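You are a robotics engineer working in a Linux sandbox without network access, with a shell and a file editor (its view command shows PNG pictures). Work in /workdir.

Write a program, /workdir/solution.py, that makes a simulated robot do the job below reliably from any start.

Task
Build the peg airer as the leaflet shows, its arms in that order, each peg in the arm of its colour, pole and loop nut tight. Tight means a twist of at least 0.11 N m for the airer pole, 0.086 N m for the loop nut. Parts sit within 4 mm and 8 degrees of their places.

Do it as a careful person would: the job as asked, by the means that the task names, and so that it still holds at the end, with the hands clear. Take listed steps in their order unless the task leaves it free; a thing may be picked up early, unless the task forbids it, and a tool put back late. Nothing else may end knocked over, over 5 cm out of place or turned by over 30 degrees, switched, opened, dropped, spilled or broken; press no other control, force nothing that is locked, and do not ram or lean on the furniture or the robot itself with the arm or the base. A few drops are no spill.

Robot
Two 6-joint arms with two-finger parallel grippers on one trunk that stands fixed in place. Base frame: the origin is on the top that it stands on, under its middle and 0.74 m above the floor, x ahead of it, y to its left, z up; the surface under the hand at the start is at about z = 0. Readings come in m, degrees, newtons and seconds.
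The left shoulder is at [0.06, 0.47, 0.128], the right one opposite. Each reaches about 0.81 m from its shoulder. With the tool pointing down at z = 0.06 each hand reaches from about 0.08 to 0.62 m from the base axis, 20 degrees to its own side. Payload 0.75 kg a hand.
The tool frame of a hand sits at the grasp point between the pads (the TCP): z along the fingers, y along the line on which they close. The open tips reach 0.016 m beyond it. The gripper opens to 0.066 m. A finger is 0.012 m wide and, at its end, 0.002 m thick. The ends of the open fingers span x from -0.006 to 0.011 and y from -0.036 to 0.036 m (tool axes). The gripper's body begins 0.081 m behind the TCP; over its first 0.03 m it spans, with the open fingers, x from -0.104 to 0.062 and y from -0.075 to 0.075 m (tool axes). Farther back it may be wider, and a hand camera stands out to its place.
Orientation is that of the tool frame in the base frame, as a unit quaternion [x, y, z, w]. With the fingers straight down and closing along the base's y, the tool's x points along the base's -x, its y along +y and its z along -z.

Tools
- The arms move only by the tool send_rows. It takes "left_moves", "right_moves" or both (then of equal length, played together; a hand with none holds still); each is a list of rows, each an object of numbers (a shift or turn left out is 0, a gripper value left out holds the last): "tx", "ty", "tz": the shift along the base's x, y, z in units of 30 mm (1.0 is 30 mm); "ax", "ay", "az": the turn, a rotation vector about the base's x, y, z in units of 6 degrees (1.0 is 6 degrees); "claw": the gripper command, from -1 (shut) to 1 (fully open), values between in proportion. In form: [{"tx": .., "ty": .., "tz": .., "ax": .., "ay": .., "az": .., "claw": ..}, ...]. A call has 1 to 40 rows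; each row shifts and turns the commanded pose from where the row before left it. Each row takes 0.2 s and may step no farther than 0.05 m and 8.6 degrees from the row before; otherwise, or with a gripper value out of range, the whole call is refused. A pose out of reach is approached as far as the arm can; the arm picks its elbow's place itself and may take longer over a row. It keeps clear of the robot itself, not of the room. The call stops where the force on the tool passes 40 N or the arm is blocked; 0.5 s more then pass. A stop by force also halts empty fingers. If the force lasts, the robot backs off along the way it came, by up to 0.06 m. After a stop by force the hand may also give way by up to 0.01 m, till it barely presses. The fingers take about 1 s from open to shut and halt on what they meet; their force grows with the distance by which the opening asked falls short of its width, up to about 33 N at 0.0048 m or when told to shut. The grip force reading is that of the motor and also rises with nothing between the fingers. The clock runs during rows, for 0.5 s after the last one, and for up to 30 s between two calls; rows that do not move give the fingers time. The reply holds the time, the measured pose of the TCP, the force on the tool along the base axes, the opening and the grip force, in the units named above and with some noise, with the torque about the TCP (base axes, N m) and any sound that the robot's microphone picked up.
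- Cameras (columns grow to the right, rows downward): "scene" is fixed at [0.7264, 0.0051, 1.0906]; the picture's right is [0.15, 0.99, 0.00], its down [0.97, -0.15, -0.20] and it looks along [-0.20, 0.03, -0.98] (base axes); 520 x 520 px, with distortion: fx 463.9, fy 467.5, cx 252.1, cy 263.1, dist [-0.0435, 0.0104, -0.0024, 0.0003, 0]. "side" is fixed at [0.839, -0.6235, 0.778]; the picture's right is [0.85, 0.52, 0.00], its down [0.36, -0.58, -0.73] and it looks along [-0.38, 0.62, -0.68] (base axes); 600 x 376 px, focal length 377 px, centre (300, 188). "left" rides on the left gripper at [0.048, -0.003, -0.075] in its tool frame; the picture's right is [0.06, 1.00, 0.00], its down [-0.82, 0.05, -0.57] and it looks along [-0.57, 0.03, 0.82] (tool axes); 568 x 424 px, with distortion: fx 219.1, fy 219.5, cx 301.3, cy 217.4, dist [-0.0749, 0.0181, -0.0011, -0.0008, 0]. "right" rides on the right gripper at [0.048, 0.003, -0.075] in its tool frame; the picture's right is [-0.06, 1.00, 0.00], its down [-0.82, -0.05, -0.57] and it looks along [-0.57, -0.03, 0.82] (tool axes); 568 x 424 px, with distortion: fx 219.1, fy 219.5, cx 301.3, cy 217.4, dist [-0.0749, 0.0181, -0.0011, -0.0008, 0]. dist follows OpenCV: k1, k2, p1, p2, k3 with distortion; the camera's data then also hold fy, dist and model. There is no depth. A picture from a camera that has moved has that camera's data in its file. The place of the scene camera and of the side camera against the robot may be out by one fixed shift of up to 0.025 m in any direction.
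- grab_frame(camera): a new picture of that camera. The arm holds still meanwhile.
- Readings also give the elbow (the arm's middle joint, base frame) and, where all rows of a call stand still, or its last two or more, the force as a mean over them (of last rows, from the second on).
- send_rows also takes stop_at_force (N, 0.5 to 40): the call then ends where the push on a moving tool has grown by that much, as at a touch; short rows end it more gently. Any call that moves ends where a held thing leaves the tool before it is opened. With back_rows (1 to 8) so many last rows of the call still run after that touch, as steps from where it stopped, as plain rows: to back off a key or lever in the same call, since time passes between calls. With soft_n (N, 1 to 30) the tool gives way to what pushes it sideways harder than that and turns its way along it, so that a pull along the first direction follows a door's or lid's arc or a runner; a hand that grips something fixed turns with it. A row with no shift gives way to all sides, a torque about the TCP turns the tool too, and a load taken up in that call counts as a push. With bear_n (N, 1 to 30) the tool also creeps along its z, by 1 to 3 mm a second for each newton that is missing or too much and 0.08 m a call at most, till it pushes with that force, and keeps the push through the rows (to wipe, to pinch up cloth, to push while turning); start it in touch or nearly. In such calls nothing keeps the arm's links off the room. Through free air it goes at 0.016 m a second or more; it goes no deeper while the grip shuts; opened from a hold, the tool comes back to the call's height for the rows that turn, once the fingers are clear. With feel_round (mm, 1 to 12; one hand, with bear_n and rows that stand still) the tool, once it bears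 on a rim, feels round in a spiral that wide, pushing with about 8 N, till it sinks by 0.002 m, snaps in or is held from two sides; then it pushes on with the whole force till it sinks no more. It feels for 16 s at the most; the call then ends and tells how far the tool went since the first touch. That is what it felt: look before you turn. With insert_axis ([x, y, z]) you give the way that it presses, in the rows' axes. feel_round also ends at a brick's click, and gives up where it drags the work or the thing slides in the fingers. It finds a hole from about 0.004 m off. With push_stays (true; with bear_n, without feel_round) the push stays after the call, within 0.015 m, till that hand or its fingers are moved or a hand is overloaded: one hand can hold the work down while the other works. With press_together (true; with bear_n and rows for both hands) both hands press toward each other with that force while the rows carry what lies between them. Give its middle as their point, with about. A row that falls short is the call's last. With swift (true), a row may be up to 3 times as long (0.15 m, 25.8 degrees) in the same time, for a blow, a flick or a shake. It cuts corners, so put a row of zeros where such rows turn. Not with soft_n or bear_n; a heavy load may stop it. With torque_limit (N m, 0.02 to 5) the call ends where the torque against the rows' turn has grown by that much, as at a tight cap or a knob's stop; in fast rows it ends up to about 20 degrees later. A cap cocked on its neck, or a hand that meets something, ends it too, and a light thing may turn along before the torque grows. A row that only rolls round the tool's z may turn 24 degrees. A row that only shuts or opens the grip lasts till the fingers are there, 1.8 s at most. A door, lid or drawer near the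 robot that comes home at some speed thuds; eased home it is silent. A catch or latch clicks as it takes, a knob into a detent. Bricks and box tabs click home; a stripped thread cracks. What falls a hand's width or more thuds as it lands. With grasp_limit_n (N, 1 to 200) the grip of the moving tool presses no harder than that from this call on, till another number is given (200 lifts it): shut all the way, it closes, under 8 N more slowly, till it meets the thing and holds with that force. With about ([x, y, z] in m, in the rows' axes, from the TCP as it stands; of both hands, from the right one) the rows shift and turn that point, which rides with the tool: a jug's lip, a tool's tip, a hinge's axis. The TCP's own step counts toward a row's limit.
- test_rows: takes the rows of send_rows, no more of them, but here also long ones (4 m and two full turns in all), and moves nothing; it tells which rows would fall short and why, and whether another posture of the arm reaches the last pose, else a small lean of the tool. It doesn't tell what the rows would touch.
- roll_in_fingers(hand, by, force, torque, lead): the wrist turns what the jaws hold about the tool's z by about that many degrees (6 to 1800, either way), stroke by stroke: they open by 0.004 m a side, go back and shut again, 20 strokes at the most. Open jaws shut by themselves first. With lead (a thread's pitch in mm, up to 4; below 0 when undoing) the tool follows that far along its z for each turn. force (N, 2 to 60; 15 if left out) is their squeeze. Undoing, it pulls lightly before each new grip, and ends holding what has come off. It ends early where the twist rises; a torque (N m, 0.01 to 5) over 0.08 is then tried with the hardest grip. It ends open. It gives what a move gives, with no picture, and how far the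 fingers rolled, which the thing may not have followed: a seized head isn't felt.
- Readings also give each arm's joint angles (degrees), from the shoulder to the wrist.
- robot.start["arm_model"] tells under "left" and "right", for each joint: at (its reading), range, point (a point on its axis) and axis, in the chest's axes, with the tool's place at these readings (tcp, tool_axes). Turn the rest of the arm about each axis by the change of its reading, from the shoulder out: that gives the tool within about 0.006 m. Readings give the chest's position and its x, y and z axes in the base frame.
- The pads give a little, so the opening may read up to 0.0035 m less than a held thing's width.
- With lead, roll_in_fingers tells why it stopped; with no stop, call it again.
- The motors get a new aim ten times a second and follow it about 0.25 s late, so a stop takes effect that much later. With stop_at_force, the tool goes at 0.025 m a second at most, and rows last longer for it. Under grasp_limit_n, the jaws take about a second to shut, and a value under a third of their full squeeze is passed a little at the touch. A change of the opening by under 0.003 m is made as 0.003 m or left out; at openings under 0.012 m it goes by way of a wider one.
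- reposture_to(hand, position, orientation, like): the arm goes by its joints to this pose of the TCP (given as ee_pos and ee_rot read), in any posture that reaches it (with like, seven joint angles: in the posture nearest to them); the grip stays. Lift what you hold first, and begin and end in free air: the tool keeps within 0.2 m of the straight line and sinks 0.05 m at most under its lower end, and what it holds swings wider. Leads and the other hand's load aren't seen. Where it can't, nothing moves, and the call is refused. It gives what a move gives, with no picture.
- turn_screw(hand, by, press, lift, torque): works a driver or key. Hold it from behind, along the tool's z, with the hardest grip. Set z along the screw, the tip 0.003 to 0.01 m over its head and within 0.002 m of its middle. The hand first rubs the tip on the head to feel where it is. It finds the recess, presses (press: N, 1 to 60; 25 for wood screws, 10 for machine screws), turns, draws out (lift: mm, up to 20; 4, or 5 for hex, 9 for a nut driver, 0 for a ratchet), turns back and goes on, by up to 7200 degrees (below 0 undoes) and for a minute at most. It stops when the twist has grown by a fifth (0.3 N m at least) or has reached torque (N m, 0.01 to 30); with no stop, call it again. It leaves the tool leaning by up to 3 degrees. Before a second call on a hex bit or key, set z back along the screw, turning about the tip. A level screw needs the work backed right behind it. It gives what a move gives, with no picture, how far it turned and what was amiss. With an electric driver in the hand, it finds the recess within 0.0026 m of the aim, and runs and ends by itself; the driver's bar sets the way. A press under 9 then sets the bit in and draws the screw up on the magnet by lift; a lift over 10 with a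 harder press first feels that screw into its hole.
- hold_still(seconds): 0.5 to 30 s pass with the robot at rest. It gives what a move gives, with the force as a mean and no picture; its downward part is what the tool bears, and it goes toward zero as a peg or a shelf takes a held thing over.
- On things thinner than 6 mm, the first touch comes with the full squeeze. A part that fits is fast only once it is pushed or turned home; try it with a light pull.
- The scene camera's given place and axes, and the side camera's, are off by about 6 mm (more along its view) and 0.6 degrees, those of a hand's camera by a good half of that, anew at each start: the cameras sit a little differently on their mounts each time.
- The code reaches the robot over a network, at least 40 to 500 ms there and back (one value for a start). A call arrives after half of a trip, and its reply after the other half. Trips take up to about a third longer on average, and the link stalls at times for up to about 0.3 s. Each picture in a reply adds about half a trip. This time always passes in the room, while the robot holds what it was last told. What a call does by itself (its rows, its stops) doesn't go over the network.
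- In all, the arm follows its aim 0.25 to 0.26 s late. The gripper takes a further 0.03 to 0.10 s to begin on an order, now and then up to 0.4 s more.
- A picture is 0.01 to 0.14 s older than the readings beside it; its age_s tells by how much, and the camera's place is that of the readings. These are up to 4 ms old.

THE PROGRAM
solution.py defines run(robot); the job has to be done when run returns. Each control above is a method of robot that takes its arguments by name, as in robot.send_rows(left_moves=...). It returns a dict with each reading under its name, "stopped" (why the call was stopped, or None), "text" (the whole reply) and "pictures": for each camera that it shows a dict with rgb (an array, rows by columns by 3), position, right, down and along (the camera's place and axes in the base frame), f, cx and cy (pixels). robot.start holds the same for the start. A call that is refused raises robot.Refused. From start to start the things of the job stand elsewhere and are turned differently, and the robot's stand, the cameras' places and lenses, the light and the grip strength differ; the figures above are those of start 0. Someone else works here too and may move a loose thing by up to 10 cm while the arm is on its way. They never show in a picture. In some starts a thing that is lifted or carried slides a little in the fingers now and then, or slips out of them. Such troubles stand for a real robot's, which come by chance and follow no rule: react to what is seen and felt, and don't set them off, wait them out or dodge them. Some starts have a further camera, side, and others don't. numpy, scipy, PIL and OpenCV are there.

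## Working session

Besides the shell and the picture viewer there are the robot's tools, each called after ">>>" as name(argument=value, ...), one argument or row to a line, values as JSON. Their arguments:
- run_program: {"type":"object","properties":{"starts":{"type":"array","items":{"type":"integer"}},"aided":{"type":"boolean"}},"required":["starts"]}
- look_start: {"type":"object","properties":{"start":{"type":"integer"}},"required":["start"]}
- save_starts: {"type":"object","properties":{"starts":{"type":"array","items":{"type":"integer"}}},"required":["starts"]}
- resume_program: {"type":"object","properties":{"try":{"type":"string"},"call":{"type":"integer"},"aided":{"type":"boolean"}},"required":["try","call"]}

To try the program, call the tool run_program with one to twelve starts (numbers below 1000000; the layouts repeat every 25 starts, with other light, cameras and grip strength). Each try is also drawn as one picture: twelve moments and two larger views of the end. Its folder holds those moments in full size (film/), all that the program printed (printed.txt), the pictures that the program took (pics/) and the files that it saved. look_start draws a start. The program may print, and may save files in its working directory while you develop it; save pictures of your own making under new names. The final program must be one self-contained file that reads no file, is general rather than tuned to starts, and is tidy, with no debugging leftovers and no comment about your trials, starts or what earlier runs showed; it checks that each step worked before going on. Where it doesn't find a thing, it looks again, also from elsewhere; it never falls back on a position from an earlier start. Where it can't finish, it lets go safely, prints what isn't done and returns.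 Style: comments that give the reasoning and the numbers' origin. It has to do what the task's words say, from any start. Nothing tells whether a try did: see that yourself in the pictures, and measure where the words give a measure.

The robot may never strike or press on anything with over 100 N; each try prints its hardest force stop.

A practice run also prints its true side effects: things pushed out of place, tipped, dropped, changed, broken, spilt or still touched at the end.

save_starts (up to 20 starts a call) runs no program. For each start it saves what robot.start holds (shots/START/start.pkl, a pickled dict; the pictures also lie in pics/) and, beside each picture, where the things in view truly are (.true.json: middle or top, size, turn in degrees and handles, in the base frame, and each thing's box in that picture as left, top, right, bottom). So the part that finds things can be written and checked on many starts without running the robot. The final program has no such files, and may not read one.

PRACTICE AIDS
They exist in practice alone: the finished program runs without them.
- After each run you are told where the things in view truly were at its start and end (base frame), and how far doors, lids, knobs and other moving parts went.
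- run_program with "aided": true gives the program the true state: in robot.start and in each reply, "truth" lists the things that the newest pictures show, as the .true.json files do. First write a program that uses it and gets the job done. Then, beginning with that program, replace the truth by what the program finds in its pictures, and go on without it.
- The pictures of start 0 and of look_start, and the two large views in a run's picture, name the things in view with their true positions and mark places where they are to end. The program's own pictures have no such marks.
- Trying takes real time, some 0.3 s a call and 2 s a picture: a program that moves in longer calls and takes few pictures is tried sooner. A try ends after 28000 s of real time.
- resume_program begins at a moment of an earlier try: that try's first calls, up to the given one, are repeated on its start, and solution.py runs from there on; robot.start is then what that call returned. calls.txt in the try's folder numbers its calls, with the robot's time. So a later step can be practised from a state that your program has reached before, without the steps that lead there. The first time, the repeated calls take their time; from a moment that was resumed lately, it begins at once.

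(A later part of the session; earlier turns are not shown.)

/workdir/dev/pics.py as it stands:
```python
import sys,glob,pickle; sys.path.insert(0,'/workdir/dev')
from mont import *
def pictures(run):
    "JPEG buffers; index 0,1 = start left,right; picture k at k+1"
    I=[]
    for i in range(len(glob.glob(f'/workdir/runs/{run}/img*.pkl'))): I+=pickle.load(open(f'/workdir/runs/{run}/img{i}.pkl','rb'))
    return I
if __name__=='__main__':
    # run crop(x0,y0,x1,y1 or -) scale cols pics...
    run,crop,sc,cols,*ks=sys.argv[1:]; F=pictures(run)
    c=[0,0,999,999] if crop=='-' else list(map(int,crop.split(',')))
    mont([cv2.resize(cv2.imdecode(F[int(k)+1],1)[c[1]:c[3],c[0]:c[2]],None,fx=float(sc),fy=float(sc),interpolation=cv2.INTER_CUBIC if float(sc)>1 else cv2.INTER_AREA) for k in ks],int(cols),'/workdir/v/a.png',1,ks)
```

View /workdir/v/a.png

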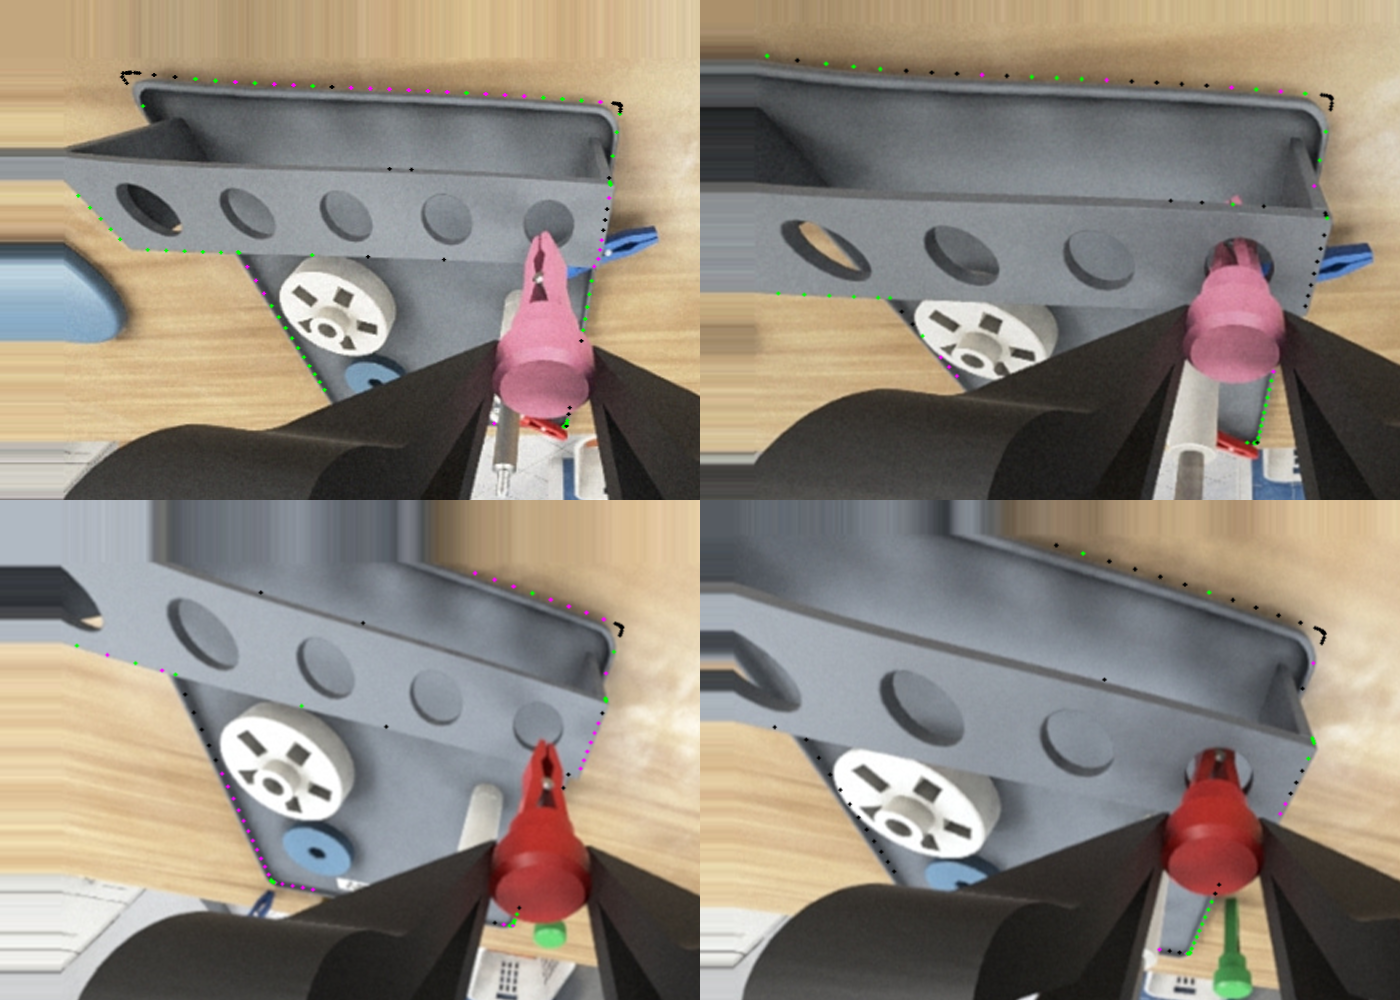

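```bash
cd /workdir; sed -n 1,109p src/d_shapes.py; grep -n "def seat" -A62 src/a_core.py
```

```text
# ---------------------------------------------------------------- shapes
# Each solid gives its signed distance from points, and the edges that may be part of its outline as an eye sees it.

def joined(pieces):
    """Pieces of outline as four arrays: points, tangents and the normals of the two faces that meet there."""
    return [np.concatenate(column) for column in zip(*[np.broadcast_arrays(*piece) for piece in pieces])]


def spaced(length, pitch=5 * MM):
    """Fractions along an edge, as a column, that keep off its corners."""
    n = int(np.clip(length / pitch, 3, 24))
    return np.arange(1, n + 1)[:, None] / (n + 1)


def circle(n):
    a = (np.arange(n) + 0.5) * 2 * np.pi / n
    return np.c_[np.cos(a), np.sin(a), np.zeros(n)]


class Round:
    """An upright cylinder, tube or cone; sizes in mm."""

    def __init__(self, radius, low, high, top=None, bore=0, x=0):
        self.radius, self.low, self.high, self.bore = radius * MM, low * MM, high * MM, bore * MM
        self.middle = X * x * MM
        self.slope = 0 if top is None else (top - radius) / (high - low)

    def radius_at(self, z):
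        return self.radius + self.slope * (z - self.low)

    def distance(self, P):
        out, z = norm(P[..., :2] - self.middle[:2]), P[..., 2]
        d = np.maximum((out - self.radius_at(z)) / np.hypot(1, self.slope), np.maximum(self.low - z, z - self.high))
        return np.maximum(d, self.bore - out) if self.bore else d

    def edges(self, eye):
        U = circle(int(20 + 800 * self.radius))
        pieces = []
        for z, face in ((self.low, -Z), (self.high, Z)):
            pieces.append((self.middle + U * self.radius_at(z) + Z * z, np.cross(Z, U), unit(U - self.slope * Z), face))
            if self.bore:
                pieces.append((self.middle + U * self.bore + Z * z, np.cross(Z, U), -U, face))
        # The two lines along which the eye's rays graze the side.
        z = self.low + (self.high - self.low) * spaced(self.high - self.low)
        graze = np.arccos(np.clip(self.radius_at(eye[2]) / norm((eye - self.middle)[:2]), -1, 1)) / DEG
        for side in (1, -1):
            u = rz(bearing(eye - self.middle) + side * graze) @ X
            P = self.middle + u * self.radius_at(z) + Z * z
            normal, bend = unit(u - self.slope * Z), 0.02 * unit(eye - P)
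            pieces.append((P, unit(Z + self.slope * u), normal + bend, normal - bend))
        return joined(pieces)


class Metal(Round):
    """A round of bare metal, which has no colour to go by."""


class Clip(Round):
    """A peg's clip, taken as round; being flat, it looks up to 2 mm a side wider or narrower as it is turned."""


class Block:
    """A box between two corners, in mm along the given axes."""

    def __init__(self, low, high, axes=np.eye(3)):
        self.middle, self.half, self.axes = np.add(high, low) * MM / 2, np.subtract(high, low) * MM / 2, axes

    def distance(self, P):
        return (abs(P @ self.axes - self.middle) - self.half).max(-1)

    def edges(self, eye):
        pieces = [(self.middle + self.half * (a * (2 * spaced(2 * a @ self.half) - 1) + i * b + j * c), a, i * b, j * c)
                  for a, b, c in ((X, Y, Z), (Y, Z, X), (Z, X, Y)) for i in (1, -1) for j in (1, -1)]
        return [column @ self.axes.T for column in joined(pieces)]


class Pocket(Block):
    """A box-shaped hole, of which only the mouth shows."""

    def edges(self, eye):
        P, along, a, b = super().edges(eye)
        mouth = (a + b)[:, 2] > 0
        inward = Z - (a + b)[mouth]
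        return P[mouth] - Z * MM, along[mouth], Z + 0.01 * inward, 0.01 * inward - Z


class Loop:
    """An upright ring of round wire; sizes in mm."""

    def __init__(self, radius, wire, height):
        self.radius, self.wire, self.height = radius * MM, wire * MM, height * MM

    def distance(self, P):
        return np.hypot(np.hypot(P[..., 0], P[..., 2] - self.height) - self.radius, P[..., 1]) - self.wire

    def edges(self, eye):
        U = circle(720)[:, [0, 2, 1]]
        core, along = U * self.radius + Z * self.height, np.cross(Y, U)
        sight, pieces = unit(eye - core), []
        for n in unit(np.cross(along, sight)), unit(np.cross(sight, along)):
            # Seen edge on, the outline rounds each end within a few degrees of the ring; so it is sampled by length.
            P = core + self.wire * n
            _, k = np.unique(np.cumsum(norm(np.cross(P - np.roll(P, 1, 0), sight))) // (2 * MM), return_index=True)
            pieces.append([column[k] for column in (P, np.cross(n, sight), n + 0.1 * sight, n - 0.1 * sight)])
        return joined(pieces)


367:    def seat(self, point, place, rim, floor, press=7 * MM, widest=7 * MM):
368-        """Lowers a point of the tool onto a place by feel, and tells whether it came to rest on something.
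369-
370-        The point is at height rim where the parts first meet, and at floor where they sit. The force readings are too
371-        rough for this, so touch is told by the point lagging behind its aim by press, at about 1 N a millimetre. If
372-        that happens above the floor, the hand circles ever wider, up to widest, till the part drops in.
373-        """
374-        here = apply(self.tool(), point)
375-        place, bottom = np.array(place[:2]), place[2] - 10 * MM
376-        wanted = here[2]
377-        radius, phase, offset = 0, 0, np.zeros(3)
378-        per_metre = JOINT[1] / norm(here[:2] - self.shoulder[:2]) / DEG
379-        slack = self.lowering(0.1 * MM)
380-        for _ in range(90):
381-            inside = here[2] < rim - 4 * MM
382-            stalled = here[2] - wanted > press
383-            if here[2] < bottom or stalled and (here[2] < floor + 2.5 * MM or radius > widest):
384-                break
385-            if inside:
386-                # Once the parts engage, they know better than the camera where the axis is.
387-                place += 0.3 * (here[:2] - place)
388-            aim = self.aim + slack + self.joint_step(np.r_[place - here[:2], 0] * (0.25 if stalled else 0.5))
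389-            slack = 0
390-            if stalled:
391-                # The spiral grows by about 0.8 mm a turn, less than the 1 mm of play that it looks for.
392-                radius = max(radius + 0.25 * MM, 1.5 * MM)
393-                aims = []
394-                for _ in range(2):
395-                    phase += 55
396-                    aim = aim + self.joint_step(rz(phase) @ X * radius - offset)
397-                    offset = rz(phase) @ X * radius
398-                    aims.append(aim)
399-            else:
400-                aim, radius, offset = aim - self.joint_step(offset), 0, np.zeros(3)
401-                # Long steps while nothing can be in the way, short ones near the rim and the floor.
402-                room = min(wanted, here[2]) - (floor if inside else rim)
403-                if room > 14 * MM and here[2] - wanted < 3 * MM:
404-                    wanted -= 6 * MM
405-                    aims = [aim + self.joint_step(-6 * MM * Z * k / 2) for k in (1, 2)]
406-                else:
407-                    wanted -= 2.5 * MM
408-                    aims = [aim + per_metre * 2.5 * MM]
409-            self.steer(aims)
410-            here = apply(self.tool(), point)
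411-            wanted = min(wanted, here[2])
412-            trace(here[:2] - place, here[2] - rim, radius)
413-        note('  seat', traced(), 'floor', (floor - rim) / MM)
414-        # Take the push off, lest the hand jump when it lets go.
415-        self.steer([self.aim - per_metre * (here[2] - wanted) - self.joint_step(offset)])
416-        return stalled
417-
418-    def pressing(self, point):
419-        """A function that bears down with a given force on what the point touches, and returns the point's height."""
420-        aim, start = self.aim + self.lowering(0.1 * MM), apply(self.tool(), point)
421-        per_metre = JOINT[1] / norm(start[:2] - self.shoulder[:2]) / DEG
422-
423-        def bear(force):
424-            _, pivots, axes = self.chain(self.q)
425-            here = apply(self.tool(), point)
426-            aim[:] += self.joint_step(0.5 * (start - here) * [1, 1, 0])
427-            # Each joint is aimed ahead by its share of the force, so the push is straight down. A small circle shakes
428-            # off the friction that would turn it aside; it is narrowed where a stretched arm would be too stiff, and
429-            # under a hard push, to which it may add 10 N.
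```

```bash
cd /workdir && wc -l src/*.py && ls /tmp/t5*.py && grep -n "def \|^class " src/g_job.py src/f_plan.py src/d_shapes.py
```

```text
   445 src/a_core.py
   118 src/b_view.py
    89 src/c_calib.py
   252 src/d_shapes.py
   154 src/e_find.py
   395 src/f_plan.py
   905 src/g_job.py
  2358 total
/tmp/t5.py
/tmp/t50.py
/tmp/t51.py
/tmp/t52.py
/tmp/t53.py
/tmp/t54.py
/tmp/t55.py
src/g_job.py:24:def mirrored(arm, postures):
src/g_job.py:29:def upright(T):
src/g_job.py:33:def tight(torques):
src/g_job.py:42:class Job:
src/g_job.py:45:    def __init__(self, robot):
src/g_job.py:69:    def move(self, arm, q, alone=True):
src/g_job.py:80:    def look(self, arm):
src/g_job.py:86:    def survey(self):
src/g_job.py:125:    def search(self, body):
src/g_job.py:149:    def review(self, views, found):
src/g_job.py:161:    def hang(self, body):
src/g_job.py:167:    def refit(self, bodies, views, spread, pivot=None, moves=(), enough=0.33):
src/g_job.py:189:    def place(self, body, base):
src/g_job.py:193:    def stand_airer(self, T):
src/g_job.py:198:    def in_sight(self, bodies, views):
src/g_job.py:201:    def see_airer(self, views):
src/g_job.py:220:    def see_bar(self, bar, views):
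src/g_job.py:229:    def see_peg(self, peg, views):
src/g_job.py:241:    def still_there(self, body, views, spread, enough):
src/g_job.py:248:    def inspect(self, views):
src/g_job.py:262:    def find_airer(self):
src/g_job.py:269:    def hover(self, arm, T, body, alone=True):
src/g_job.py:282:    def take(self, arm, body, way):
src/g_job.py:308:    def close_on(self, arm, body, way):
src/g_job.py:321:    def hand_over(self, giver, mounts):
src/g_job.py:336:    def withdraw(self, arm):
src/g_job.py:346:    def let_go(self, arm):
src/g_job.py:353:    def see_load(self, arm, steady=False):
src/g_job.py:377:    def carry(self, arm, goal, rise):
src/g_job.py:388:    def put_down(self, arm, pose):
src/g_job.py:404:    def set_back(self, arm):
src/g_job.py:414:    def unload(self, arm):
src/g_job.py:425:    def shift(self, body):
src/g_job.py:443:    def fetch(self, arm, body, goal):
src/g_job.py:473:    def insert(self, arm, base, offset):
src/g_job.py:518:    def persist(self, step, *arguments):
src/g_job.py:538:    def back_off(self, arm):
src/g_job.py:549:    def mount(self, arm, body, base):
src/g_job.py:571:    def drag_foot(self):
src/g_job.py:605:    def clear_spot(self):
src/g_job.py:617:    def screw(self, body, stroke, whole):
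src/g_job.py:667:    def turn_hub(self, bar, by):
src/g_job.py:694:    def fit_pole(self):
src/g_job.py:700:    def handy_pocket(self):
src/g_job.py:708:    def fit_hub(self, direction):
src/g_job.py:714:    def fit_bar(self, direction):
src/g_job.py:716:        def ahead(bar):
src/g_job.py:732:    def fit_nut(self):
src/g_job.py:737:    def reach_head(self, arm, peg, T, retreat, alone=True):
src/g_job.py:747:    def press_pair(self, peg):
src/g_job.py:794:    def check_peg(self, peg, views):
src/g_job.py:803:    def fit_peg(self):
src/g_job.py:812:    def pegs_to_do(self):
src/g_job.py:815:    def check_all(self):
src/g_job.py:840:    def straighten(self):
src/g_job.py:858:    def build(self):
src/g_job.py:882:    def finish(self):
src/g_job.py:899:def run(robot):
src/f_plan.py:5:def skin(low, high):
src/f_plan.py:66:def grasp(grip, turn, lean):
src/f_plan.py:71:class Way(collections.namedtuple('Way', 'cost turn lean spare slanted grip')):
src/f_plan.py:76:    def tool(self, body):
src/f_plan.py:79:    def retreat(self, body):
src/f_plan.py:83:def cheapest(ways, then):
src/f_plan.py:88:def approach(arm, T, retreat, lenient=False):
src/f_plan.py:102:def spheres(arm, path, width):
src/f_plan.py:116:class Limb:
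src/f_plan.py:119:    def __init__(self, arm, path, spare=0.02):
src/f_plan.py:124:    def distance(self, P):
src/f_plan.py:129:class Scene:
src/f_plan.py:132:    def __init__(self):
src/f_plan.py:139:    def gaps(self, P, radius, skip=None):
src/f_plan.py:151:    def arm_gaps(self, arm, path, width):
src/f_plan.py:154:    def body_gaps(self, body, poses):
src/f_plan.py:157:    def route(self, arm, goal):
src/f_plan.py:178:    def costs(self, arm, tools, retreats, width, lenient=False):
src/f_plan.py:199:    def imagining(self, absent=(), present=()):
src/f_plan.py:208:    def grasps(self, arm, grip, pose, spare, slanted=False, lenient=False):
src/f_plan.py:220:    def lifts(self, body, retreat):
src/f_plan.py:225:    def picks(self, arm, body, grip, lenient=False):
src/f_plan.py:237:    def puts(self, arm, body, grip, pose, rise):
src/f_plan.py:245:    def holes(self):
src/f_plan.py:249:    def free_holes(self, peg):
src/f_plan.py:253:    def free_places(self, body, arms, rest):
src/f_plan.py:255:        def distance(P):
src/f_plan.py:282:    def mounts(self, arm, body, goal, rise):
src/f_plan.py:284:        def poor_view(leans):
src/f_plan.py:292:    def wanted(self, arm, body, goal, rise):
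src/f_plan.py:296:    def plan(self, arms, body, goal, rise, lenient=False):
src/f_plan.py:305:    def retake(self, arm, body, mounts):
src/f_plan.py:310:    def detour(self, arms, body, mounts, rise, lenient=False):
src/f_plan.py:344:    def meeting(self, giver, mounts):
src/f_plan.py:367:    def presses(self, arms, pegs, homes):
src/f_plan.py:383:    def work_spot(self, arms, leaflet, trays):
src/d_shapes.py:6:def joined(pieces):
src/d_shapes.py:11:def spaced(length, pitch=5 * MM):
src/d_shapes.py:17:def circle(n):
src/d_shapes.py:22:class Round:
src/d_shapes.py:25:    def __init__(self, radius, low, high, top=None, bore=0, x=0):
src/d_shapes.py:30:    def radius_at(self, z):
src/d_shapes.py:33:    def distance(self, P):
src/d_shapes.py:38:    def edges(self, eye):
src/d_shapes.py:56:class Metal(Round):
src/d_shapes.py:60:class Clip(Round):
src/d_shapes.py:64:class Block:
src/d_shapes.py:67:    def __init__(self, low, high, axes=np.eye(3)):
src/d_shapes.py:70:    def distance(self, P):
src/d_shapes.py:73:    def edges(self, eye):
src/d_shapes.py:79:class Pocket(Block):
src/d_shapes.py:82:    def edges(self, eye):
src/d_shapes.py:89:class Loop:
src/d_shapes.py:92:    def __init__(self, radius, wire, height):
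src/d_shapes.py:95:    def distance(self, P):
src/d_shapes.py:98:    def edges(self, eye):
src/d_shapes.py:110:def rim(x, y):
src/d_shapes.py:140:class Body:
src/d_shapes.py:143:    def __init__(self, kind, colour, T=None):
src/d_shapes.py:151:    def __str__(self):
src/d_shapes.py:154:    def distance(self, P):
src/d_shapes.py:158:    def outline(self, view, others=()):
src/d_shapes.py:189:def edge_search(view, uv, normal, colour, metal, reach):
src/d_shapes.py:211:def fit(bodies, views, spread, others=(), pivot=None, reaches=(8, 5, 3, 2)):
```

```bash
cd /workdir && cat /tmp/t54.py; echo ------; cat /tmp/t55.py; echo -----; cat dev/replay.py
```

```text
import glob,re
for f in sorted(glob.glob('runs/04[89]*/log.txt')+glob.glob('runs/05*/log.txt')):
    L=open(f).read().split('\n')
    for i,l in enumerate(L):
        if ' seat ' in l and any('parts tray' in x for x in L[i-2:i]):
            t=[x for x in L[i-6:i] if 'parts tray' in x][-1]; p=[x for x in L[i-6:i] if 'peg' in x][-1]
            g=lambda x:re.search(r'err (\[.*?\])',x)[1] if 'err' in x else ''
            print(f[5:-8],t.split()[2],t.split()[7],re.search(r'\d+ (\[.*?\])',t)[1],'tray',g(t),'peg',g(p),'seat',l.split()[4],re.search(r'\[\[.*\]\]',l)[0])
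------
exec(open('/workdir/dev/replay.py').read())
note=note_fit=lambda *a:0
I=[]
for run,ks in (('051_start613',(26,27)),('051_start619',(26,27))):
    for k in ks:
        J,v=job_at(run,k); b=J.trays[0]; v.arm.load.T=v.arm.tool(v.q)@v.arm.gripped; b.T=job_at(run,26)[0].trays[0].T
        im=matches(v,b,J.scene.things,k=1.6,size=700); I.append(im[100:600])
cv2.imwrite('v/a.png',np.vstack([np.hstack(I[:2]),np.hstack(I[2:])]))
-----
exec(open('/workdir/dev/off.py').read())
from pics import pictures
def trace(run):
    "per call: dict(n,name,q,aim,T(nominal),rows,reply)"
    f,R=pickle.load(open(f'runs/{run}/rec.pkl','rb'))[:2]
    A={n:Arm(None,n,f) for n in ('left','right')}; C={n:a.nominal(a.q) for n,a in A.items()}; out=[None]
    for n,k,r in R:
        name=k.get('hand') or k.get('camera') or ('left' if 'left_moves' in k else 'right'); a=A[name]; rows=k.get(name+'_moves',[])
        if n=='reposture_to': C[name]=frame(k['position'],Rotation.from_quat(k['orientation']).as_matrix())
        for w in rows:
            g=lambda *s:np.array([w.get(x,0) for x in s]); C[name]=frame(C[name][:3,3]+g('tx','ty','tz')*.03,Rotation.from_rotvec(g('ax','ay','az')*6*DEG).as_matrix()@C[name][:3,:3])
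        if n!='grab_frame': a.read(r)
        out.append(dict(n=n,name=name,q=a.q,aim=a.joints(C[name],.6058),T=a.nominal(a.q),rows=rows,r=r,w=a.width))
    return out
def show(O,i,j):
    for k in range(i,j+1):
        o=O[k]
        if o['n']=='grab_frame': print(k,'pic'); continue
        print(k,f"{o['r']['clock']:.1f}",len(o['rows']),((o['T']-O[j]['T'])[:3,3]/MM).round(1),'dq',(o['q']-O[j]['q']).round(2)[:5],'aim-q',None if o['aim'] is None else (o['aim']-o['q']).round(2)[:5],round(o['w']/MM,1))
    print('q',O[j]['q'].round())
def views_of(run):
    "all views of a recorded run (index = picture number), with truth in the robot's calibrated frame"
    f,R=pickle.load(open(f'runs/{run}/rec.pkl','rb'))[:2]; F=pictures(run); rd=lambda b:cv2.imdecode(b,1)[:,:,::-1]
    A={n:Arm(None,n,f) for n in ('left','right')}
    for i,n in enumerate(A): View(A[n],dict(f['pictures'][n],rgb=rd(F[i])))
    V=[None]
    for c,(n,k,r) in enumerate(R):
        name=k.get('hand') or k.get('camera') or ('left' if 'left_moves' in k else 'right')
        if n=='grab_frame':
            v=View(A[name],dict(r['pictures'][name],rgb=rd(F[len(V)+1]))); v.truth={t['name']:t for t in r.get('truth',())}; v.call=c+1; v.k=len(V); V.append(v)
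        else: A[name].read(r)
    for a,c in zip(A.values(),pickle.load(open(f'runs/{run}/snap.pkl','rb'))[-1]['cal']): a.cal=c
    for v in V[1:]: v.place()
    return V
MID={'parts tray':(0,0,.037),'arm tray':(0,0,.012),'arm':(.068,0,.016),'peg':(0,0,.038),'foot':(0,0,.016),'hub':(0,0,.0185),'disc':(0,0,.006),'nut':(0,0,.025),'pole':(0,0,.076)}
def true_body(t,G):
    k=t['name'].split()[-1]; c={'foot':'slate','disc':'slate','hub':'white','nut':'white','pole':'white'}.get(k,t['name'].split()[0])
    if k in MID: return Body(k,c,G@frame(t['centre'],rz(t['yaw']-18*(k=='hub')))@frame(-np.array(MID[k])))
def truth_frame(run,V):
    cf=f'cache/{run}.G'
    if not os.path.exists(cf):
        T={}; [T.update(v.truth) for v in V[1:25]]; P=[];Q=[]
        for n in ('airer foot','airer hub','red airer arm','blue airer arm','loop nut'):
            b=true_body(T[n],np.eye(4)); c=b.T[:2,3]; find(b,V[1:25],[],c-.04,c+.04); P.append(T[n]['centre']); Q.append(apply(b.T,MID[b.kind]))
        pickle.dump(rigid(np.array(P),np.array(Q)),open(cf,'wb'))
    return pickle.load(open(cf,'rb'))
def full_runs(): return sorted(d[5:-8] for d in glob.glob('runs/0[3-9]*/rec.pkl'))
def matches(v,b,others=(),k=3,size=400,centre=None):
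    im=cv2.resize(v.rgb[:,:,::-1],None,fx=k,fy=k,interpolation=cv2.INTER_CUBIC)
    P,along,out,*rest=b.outline(v,others); uv=v.project(P); t=unit(v.project(P+along*1e-4)-uv); n=t[:,::-1]*[-1,1]; n*=np.sign(np.sum(n*(v.project(P+out*1e-4)-uv),1))[:,None]
    miss,worth=edge_search(v,uv,n,b.colour,rest[0]==Metal,2)
    for p,m,w in zip(uv,miss,worth): cv2.circle(im,tuple(np.round(((p+.5)*k-.5)*16).astype(int).tolist()),22,(0,0,0) if w<=.08 else (0,255,0) if abs(m)<1.2 else (255,0,255),-1,cv2.LINE_AA,4)
    return cv2.getRectSubPix(im,(size,size),tuple((((uv.min(0)+uv.max(0))/2+.5)*k).tolist()))
def history(run,*names):
    f,R=pickle.load(open(f'runs/{run}/rec.pkl','rb'))[:2]; p=0; last={}
    for c,(n,k,r) in enumerate(R):
        if n!='grab_frame': continue
        p+=1
        for t in r.get('truth',()):
            if any(x in t['name'] for x in names):
                s=np.r_[t['centre'],t['tilt']/2000]; o=last.get(t['name'])
                if o is None or abs(s-o[0]).max()>.0025: print('p',None if o is None else o[1],p,'c',c+1,t['name'],t['centre'],t['yaw'],t['tilt'])
                last[t['name']]=s,p
_RUNS={}
def job_at(run,k):
    "the Job as it was when picture k was taken, and that view"
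    if run not in _RUNS: _RUNS.clear(); _RUNS[run]=views_of(run),pickle.load(open(f'runs/{run}/snap.pkl','rb')),pickle.load(open(f'runs/{run}/rec.pkl','rb'))[0]
    V,S,f=_RUNS[run]; s=S[k-1]; v=V[k]
    class R: start=f
    J=Job(R); B={str(b):b for b in [J.foot,J.disc,J.hub,J.pole,J.nut,*J.trays,*J.bars,*J.pegs,Body('leaflet','paper')]}
    J.places.update({p:frame(R=rz(72*i))@frame([o,0,h]) for P,o,h in ((J.bars,POCKET,.116),(J.pegs,POCKET+RING,.0835)) for i,p in enumerate(P)})
    for kind,c,T in s['things']: b=B[f'{c} {kind}']; b.T=T; J.scene.things.append(b)
    J.built=[B[n] for n in s['built']]; J.loose={B[n] for n in s['loose']}; J.leaflet=B['paper leaflet']
    if 'places' in s: J.places={B[n]:T for n,T in s['places'].items()}
    J.arms=[J.left,J.right]=sorted({w.arm for w in V[1:25]},key=lambda a:a.name); a=v.arm; a.q=v.q; a.width=v.width; a.load=B.get(s['load']); a.gripped=a.held=s['gripped']
    if a.load: a.grip=GRIPS[a.load.kind][0]
    J.look=lambda arm:v; J.B=B; J.by=s['by']; J.G=s['G']; J.V=V
    return J,v
def truth_of(v,b): return next((t for n,t in v.truth.items() if n.endswith(b.kind) and (b.colour not in COLOURS or b.colour in n)),None)
def err(J,v,b):
    t=truth_of(v,b)
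    return t and (((apply(J.G@b.T,MID[b.kind])-t['centre'])/MM).round(1).tolist(),round(np.arccos(min(b.T[2,2],1))/DEG),t['tilt'])
def snaps(run): return pickle.load(open(f'runs/{run}/snap.pkl','rb'))
spy=lambda *a:0
def both(v,B,others,c,k=2.5,size=330):
    im=cv2.resize(v.rgb[:,:,::-1],None,fx=k,fy=k,interpolation=cv2.INTER_CUBIC)
    for b,col in zip(B,((0,0,0),(255,255,255))):
        for p in v.project(b.outline(v,others)[0]): cv2.circle(im,tuple(np.round(((p+.5)*k-.5)*16).astype(int).tolist()),22,col,-1,cv2.LINE_AA,4)
    return cv2.getRectSubPix(im,(size,size),tuple(((v.project(c)+.5)*k).tolist()))
def relight(v,k,cast=(1,1,1),blur=0):
    lin=(v.rgb/255.)**2.2
    if blur: lin=cv2.GaussianBlur(lin,(0,0),blur)
    v.rgb=np.uint8(np.clip(lin*k*np.array(cast),0,1)**(1/2.2)*255+.5)
    dark=v.rgb[(v.clear==0)&(v.rgb.max(2)<110)&(v.rgb.max(2)>20)].mean(0)
    v.gain=np.float32((dark.mean()*np.array([1.04,1,.98])/dark)**.85); v.smooth=cv2.GaussianBlur(v.rgb,(0,0),.6)
```

```bash
cd /workdir && cat src/d_shapes.py
```

```text
# ---------------------------------------------------------------- shapes
# Each solid gives its signed distance from points, and the edges that may be part of its outline as an eye sees it.

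def joined(pieces):
    """Pieces of outline as four arrays: points, tangents and the normals of the two faces that meet there."""
    return [np.concatenate(column) for column in zip(*[np.broadcast_arrays(*piece) for piece in pieces])]


def spaced(length, pitch=5 * MM):
    """Fractions along an edge, as a column, that keep off its corners."""
    n = int(np.clip(length / pitch, 3, 24))
    return np.arange(1, n + 1)[:, None] / (n + 1)


def circle(n):
    a = (np.arange(n) + 0.5) * 2 * np.pi / n
    return np.c_[np.cos(a), np.sin(a), np.zeros(n)]


class Round:
    """An upright cylinder, tube or cone; sizes in mm."""

    def __init__(self, radius, low, high, top=None, bore=0, x=0):
        self.radius, self.low, self.high, self.bore = radius * MM, low * MM, high * MM, bore * MM
        self.middle = X * x * MM
        self.slope = 0 if top is None else (top - radius) / (high - low)

    def radius_at(self, z):
        return self.radius + self.slope * (z - self.low)

    def distance(self, P):
        out, z = norm(P[..., :2] - self.middle[:2]), P[..., 2]
        d = np.maximum((out - self.radius_at(z)) / np.hypot(1, self.slope), np.maximum(self.low - z, z - self.high))
        return np.maximum(d, self.bore - out) if self.bore else d

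    def edges(self, eye):
        U = circle(int(20 + 800 * self.radius))
        pieces = []
        for z, face in ((self.low, -Z), (self.high, Z)):
            pieces.append((self.middle + U * self.radius_at(z) + Z * z, np.cross(Z, U), unit(U - self.slope * Z), face))
            if self.bore:
                pieces.append((self.middle + U * self.bore + Z * z, np.cross(Z, U), -U, face))
        # The two lines along which the eye's rays graze the side.
        z = self.low + (self.high - self.low) * spaced(self.high - self.low)
        graze = np.arccos(np.clip(self.radius_at(eye[2]) / norm((eye - self.middle)[:2]), -1, 1)) / DEG
        for side in (1, -1):
            u = rz(bearing(eye - self.middle) + side * graze) @ X
            P = self.middle + u * self.radius_at(z) + Z * z
            normal, bend = unit(u - self.slope * Z), 0.02 * unit(eye - P)
            pieces.append((P, unit(Z + self.slope * u), normal + bend, normal - bend))
        return joined(pieces)


class Metal(Round):
    """A round of bare metal, which has no colour to go by."""


class Clip(Round):
    """A peg's clip, taken as round; being flat, it looks up to 2 mm a side wider or narrower as it is turned."""


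class Block:
    """A box between two corners, in mm along the given axes."""

    def __init__(self, low, high, axes=np.eye(3)):
        self.middle, self.half, self.axes = np.add(high, low) * MM / 2, np.subtract(high, low) * MM / 2, axes

    def distance(self, P):
        return (abs(P @ self.axes - self.middle) - self.half).max(-1)

    def edges(self, eye):
        pieces = [(self.middle + self.half * (a * (2 * spaced(2 * a @ self.half) - 1) + i * b + j * c), a, i * b, j * c)
                  for a, b, c in ((X, Y, Z), (Y, Z, X), (Z, X, Y)) for i in (1, -1) for j in (1, -1)]
        return [column @ self.axes.T for column in joined(pieces)]


class Pocket(Block):
    """A box-shaped hole, of which only the mouth shows."""

    def edges(self, eye):
        P, along, a, b = super().edges(eye)
        mouth = (a + b)[:, 2] > 0
        inward = Z - (a + b)[mouth]
        return P[mouth] - Z * MM, along[mouth], Z + 0.01 * inward, 0.01 * inward - Z


class Loop:
    """An upright ring of round wire; sizes in mm."""

    def __init__(self, radius, wire, height):
        self.radius, self.wire, self.height = radius * MM, wire * MM, height * MM

    def distance(self, P):
        return np.hypot(np.hypot(P[..., 0], P[..., 2] - self.height) - self.radius, P[..., 1]) - self.wire

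    def edges(self, eye):
        U = circle(720)[:, [0, 2, 1]]
        core, along = U * self.radius + Z * self.height, np.cross(Y, U)
        sight, pieces = unit(eye - core), []
        for n in unit(np.cross(along, sight)), unit(np.cross(sight, along)):
            # Seen edge on, the outline rounds each end within a few degrees of the ring; so it is sampled by length.
            P = core + self.wire * n
            _, k = np.unique(np.cumsum(norm(np.cross(P - np.roll(P, 1, 0), sight))) // (2 * MM), return_index=True)
            pieces.append([column[k] for column in (P, np.cross(n, sight), n + 0.1 * sight, n - 0.1 * sight)])
        return joined(pieces)


def rim(x, y):
    """The four low walls of a tray with these half sizes."""
    return [Block((-a, b - 4, 0), (a, b, 7), rz(turn))
            for a, b, turn in ((x, y, 0), (y, x, 90), (x, y, 180), (y, x, 270))]


# Each kind of thing, measured in close pictures: the solids whose outline is looked for, and those that only take up
# room. A part's origin is under its axis, a bar's under its tongue. Two kinds are room to be kept free: the canopy is
# what the finished airer sweeps as it turns, and a berth is what the fingers need round a standing peg.
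SHAPES = {
    'foot': ([Round(68, 0, 10.7)], [Round(68, 10.7, 21, top=16), Round(4, 21, 32)]),
    'pole': ([Round(11, 0, 90.5), Metal(6, 90, 139), Metal(3.8, 139, 151.5)], []),
    'hub': ([Round(36, 0, 24)] + [Pocket((15.35, -5, -1), (29.3, 5, 25), rz(72 * k)) for k in range(5)],
            [Round(11.3, 24, 37)]),
    'arm': ([Block((-6.5, -5.75, 18), (115, 5.75, 32)), Block((-6.5, -4.5, 0), (6.5, 4.5, 18)),
             Round(14.6, 18, 32, bore=10.2, x=127.5)], []),
    'disc': ([Round(26.3, 0, 12)], []),
    'nut': ([Round(13, 0, 14), Loop(14.6, 3.6, 31)], []),
    'peg': ([Round(13, 64.3, 74), Round(13, 74, 76, top=11), Round(9, 50.5, 64.3), Clip(6.5, 14, 50.5, top=7),
             Clip(4.5, 0, 14, top=6.5)], []),
    'parts tray': ([Block((-135, -120, 0), (135, 120, 4)), Block((-120, -110, 68), (-85, 110, 74))] + rim(135, 120),
                   [Block((-120, y, 0), (-85, y + 6, 70)) for y in (-110, 104)]),
    'arm tray': ([Block((-135, -120, 0), (135, 120, 4))] + rim(135, 120),
                 [Block((-122, y, 0), (100, y + 8, 24)) for y in (-44, 36)]),
    'canopy': ([Round(165, 134, 160), Round(157, 83, 134, bore=143), Round(68, 0, 20), Round(20, 20, 210)], []),
    'berth': ([Round(25, 0, 88)], []),
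    'leaflet': ([Block((-210, 0, -8), (210, 303, 0))], []),
}


class Body:
    """A thing on the table, at the pose T."""

    def __init__(self, kind, colour, T=None):
        self.kind, self.colour, self.T = kind, colour, T
        self.strayed = False    # it has to be looked for before T is trusted
        self.glimpses = []      # a view from a grasp that was called off, which adds depth to the next one
        self.drawn, unseen = SHAPES[kind]
        self.solids = [solid for solid in self.drawn + unseen if not isinstance(solid, Pocket)]
        self.points = np.concatenate([solid.edges(X + Z)[0][::2] for solid in self.solids])

    def __str__(self):
        return f'{self.colour} {self.kind}'

    def distance(self, P):
        P = apply(inv(self.T), P)
        return np.min([solid.distance(P) for solid in self.solids], 0)

    def outline(self, view, others=()):
        """The points of the outline that the view can show: place, tangent, way out of the body, and sort of solid."""
        eye, R = view.T[:3, 3], self.T[:3, :3]
        edges = [solid.edges(apply(inv(self.T), eye)) for solid in self.drawn]
        sort = np.repeat([type(solid) for solid in self.drawn], [len(edge[0]) for edge in edges])
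        P, along, a, b = [column @ R.T for column in joined(edges)]
        P += self.T[:3, 3]
        sight = unit(eye - P)
        out = unit(np.cross(along, sight))
        out *= np.sign(np.sum(out * (a + b), 1))[:, None]
        keep = (np.sum(a * sight, 1) * np.sum(b * sight, 1) < 0) & view.shows(view.project(P))
        # Metal mirrors what is round it, so its edges only count from close by, or where it lies flat.
        keep &= (sort != Metal) | (norm(eye - P) < 0.09) | (R[2, 2] < 0.5)
        P, along, out, sight, sort = [column[keep] for column in (P, along, out, sight, sort)]
        # Walk along the ray just beside each point: it must not run into the body itself, nor into another body in
        # front, nor into one of the same colour behind.
        mouth = sort == Pocket
        beside = (P + 0.3 * MM * np.where(mouth[:, None], R[:, 2], out))[:, None]
        ray, long_ray = [sight[:, None] * steps[:, None] * MM
                         for steps in (np.r_[0:4, 4:40:3, 40:160:6], np.r_[4:40:3, 40:250:6])]
        keep = (self.distance(beside + ray).min(1) > 0) & (mouth | (self.distance(beside - ray).min(1) > 0))
        near = [other for other in others if other is not self and norm(other.T[:3, 3] - self.T[:3, 3]) < 0.25]
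        for other in near:
            keep &= other.distance(beside + long_ray).min(1) > 0
        alike = np.array([other.colour == self.colour for other in near])
        if alike.any():
            shaded = np.array([np.sum(np.cumsum(other.distance(beside - 1.4 * ray) < 0, 1) > 0, 1) for other in near])
            keep &= mouth | (shaded.max(0) == 0) | ~alike[shaded.argmax(0)]
        return P[keep], along[keep], out[keep], sort[keep]


def edge_search(view, uv, normal, colour, metal, reach):
    """How many pixels out along each normal the body's true edge lies, and how sure that is, from 0 to 1.

    An edge is a peak in the change of colour, near where it is expected, at which the body's colour fades outward.
    """
    steps = np.arange(-reach - 2, reach + 2.1, 0.5)
    line = uv[:, None] + normal[:, None] * steps[:, None]
    profile = np.mean([view.colours(line + k * normal[:, None, ::-1] * [-1, 1]) for k in (-1, 0, 1)], 0)
    change = norm(profile[:, 2:] - profile[:, :-2])[:, 2:-2]
    # White in the hand's shadow may be darker than its background, and then shows by being grey.
    like = np.array([likeness(look, profile, graded=True) for look in (colour, 'grey')[:1 + (colour == 'white')]])
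    before, here, after, steps = change[:, :-2], change[:, 1:-1], change[:, 2:], steps[4:-4]
    fading = np.where(metal[:, None], 0.5, np.clip(like[..., :-8] - like[..., 8:], 0, 1).max(0))
    worth = (here >= before) * (here > after) * here / (here + 10) * fading
    pick = np.arange(len(uv)), (worth * np.exp(-0.5 * (steps / reach) ** 2)).argmax(1)
    # A parabola through the peak gives the fraction of a pixel.
    bulge = np.maximum(2 * here - before - after, 1e-6)
    # A face that is burnt out spreads over its edge by about a pixel, the more so the brighter its background.
    bloom = 1.4 * burnt(profile[:, :-8][pick]) * (profile[:, 8:][pick].mean(1) / 255) ** 2
    return steps[pick[1]] + 0.25 * np.clip((after - before) / bulge, -1, 1)[pick] - bloom, worth[pick]


def fit(bodies, views, spread, others=(), pivot=None, reaches=(8, 5, 3, 2)):
    """Moves the bodies, as one, till their outlines lie on edges in the views, looking ever fewer pixels far.

    The spread says how far they may be off along (mm) and about (degrees) the pivot's axes. Returns the support, which
    is the share of outline points that found an edge, and their number; five more are counted as not found, so that a
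    scrap of outline proves little.
    """
    starts = [body.T for body in bodies]
    pivot = frame(starts[0][:3, 3]) if pivot is None else pivot
    spread = np.array(spread) * np.repeat([MM, DEG], 3)
    x, wider = np.zeros(6), collections.Counter()
    for reach in reaches:
        rows, misses, worths = [np.zeros((0, 6))], [[]], [[]]
        for body, view in itertools.product(bodies, views):
            P, along, out, sort = body.outline(view, others)
            if len(P) < 5:
                continue
            uv = view.project(P)
            slope = (view.project(P[:, None] + np.eye(3) * 1e-4) - uv[:, None]) / 1e-4
            normal = unit(np.einsum('ni,nij->nj', along, slope))[:, ::-1] * [-1, 1]
            pull = np.einsum('nij,nj->ni', slope, normal)
            side = np.sign(np.sum(pull * out, 1))[:, None]
            # What a clip's edges all miss by is its turn, not its place.
            clip, before = sort == Clip, wider[body, view]
            uv += normal * side * clip[:, None] * before
            miss, worth = edge_search(view, uv, normal * side, body.colour, sort == Metal, reach)
            most = 2 * MM * norm(pull).mean()
            wider[body, view] = np.clip(before + (clip * worth) @ miss / (clip @ worth + 0.2), -most, most)
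            miss -= clip * (wider[body, view] - before)
            rows.append(side * np.c_[pull @ pivot[:3, :3], np.cross(P - pivot[:3, 3], pull) @ pivot[:3, :3]] * spread)
            misses.append(miss)
            worths.append(worth)
        J, miss, worth = np.concatenate(rows), np.concatenate(misses), np.concatenate(worths)
        # Least squares in units of the spread, reweighted so that stray edges count for little.
        step = np.zeros(6)
        for _ in range(5):
            weight = worth / (1 + ((miss - J @ step) / (reach / 4)) ** 2)
            step = np.linalg.solve(J.T @ (J * weight[:, None]) + 2 * np.eye(6), J.T @ (weight * miss) - 2 * x)
        x += step
        for body, start in zip(bodies, starts):
            body.T = pivot @ twist(x * spread) @ inv(pivot) @ start
    return np.sum((abs(miss - J @ step) < 1.2) & (worth > 0.08)) / (len(miss) + 5), len(miss) + 5
```

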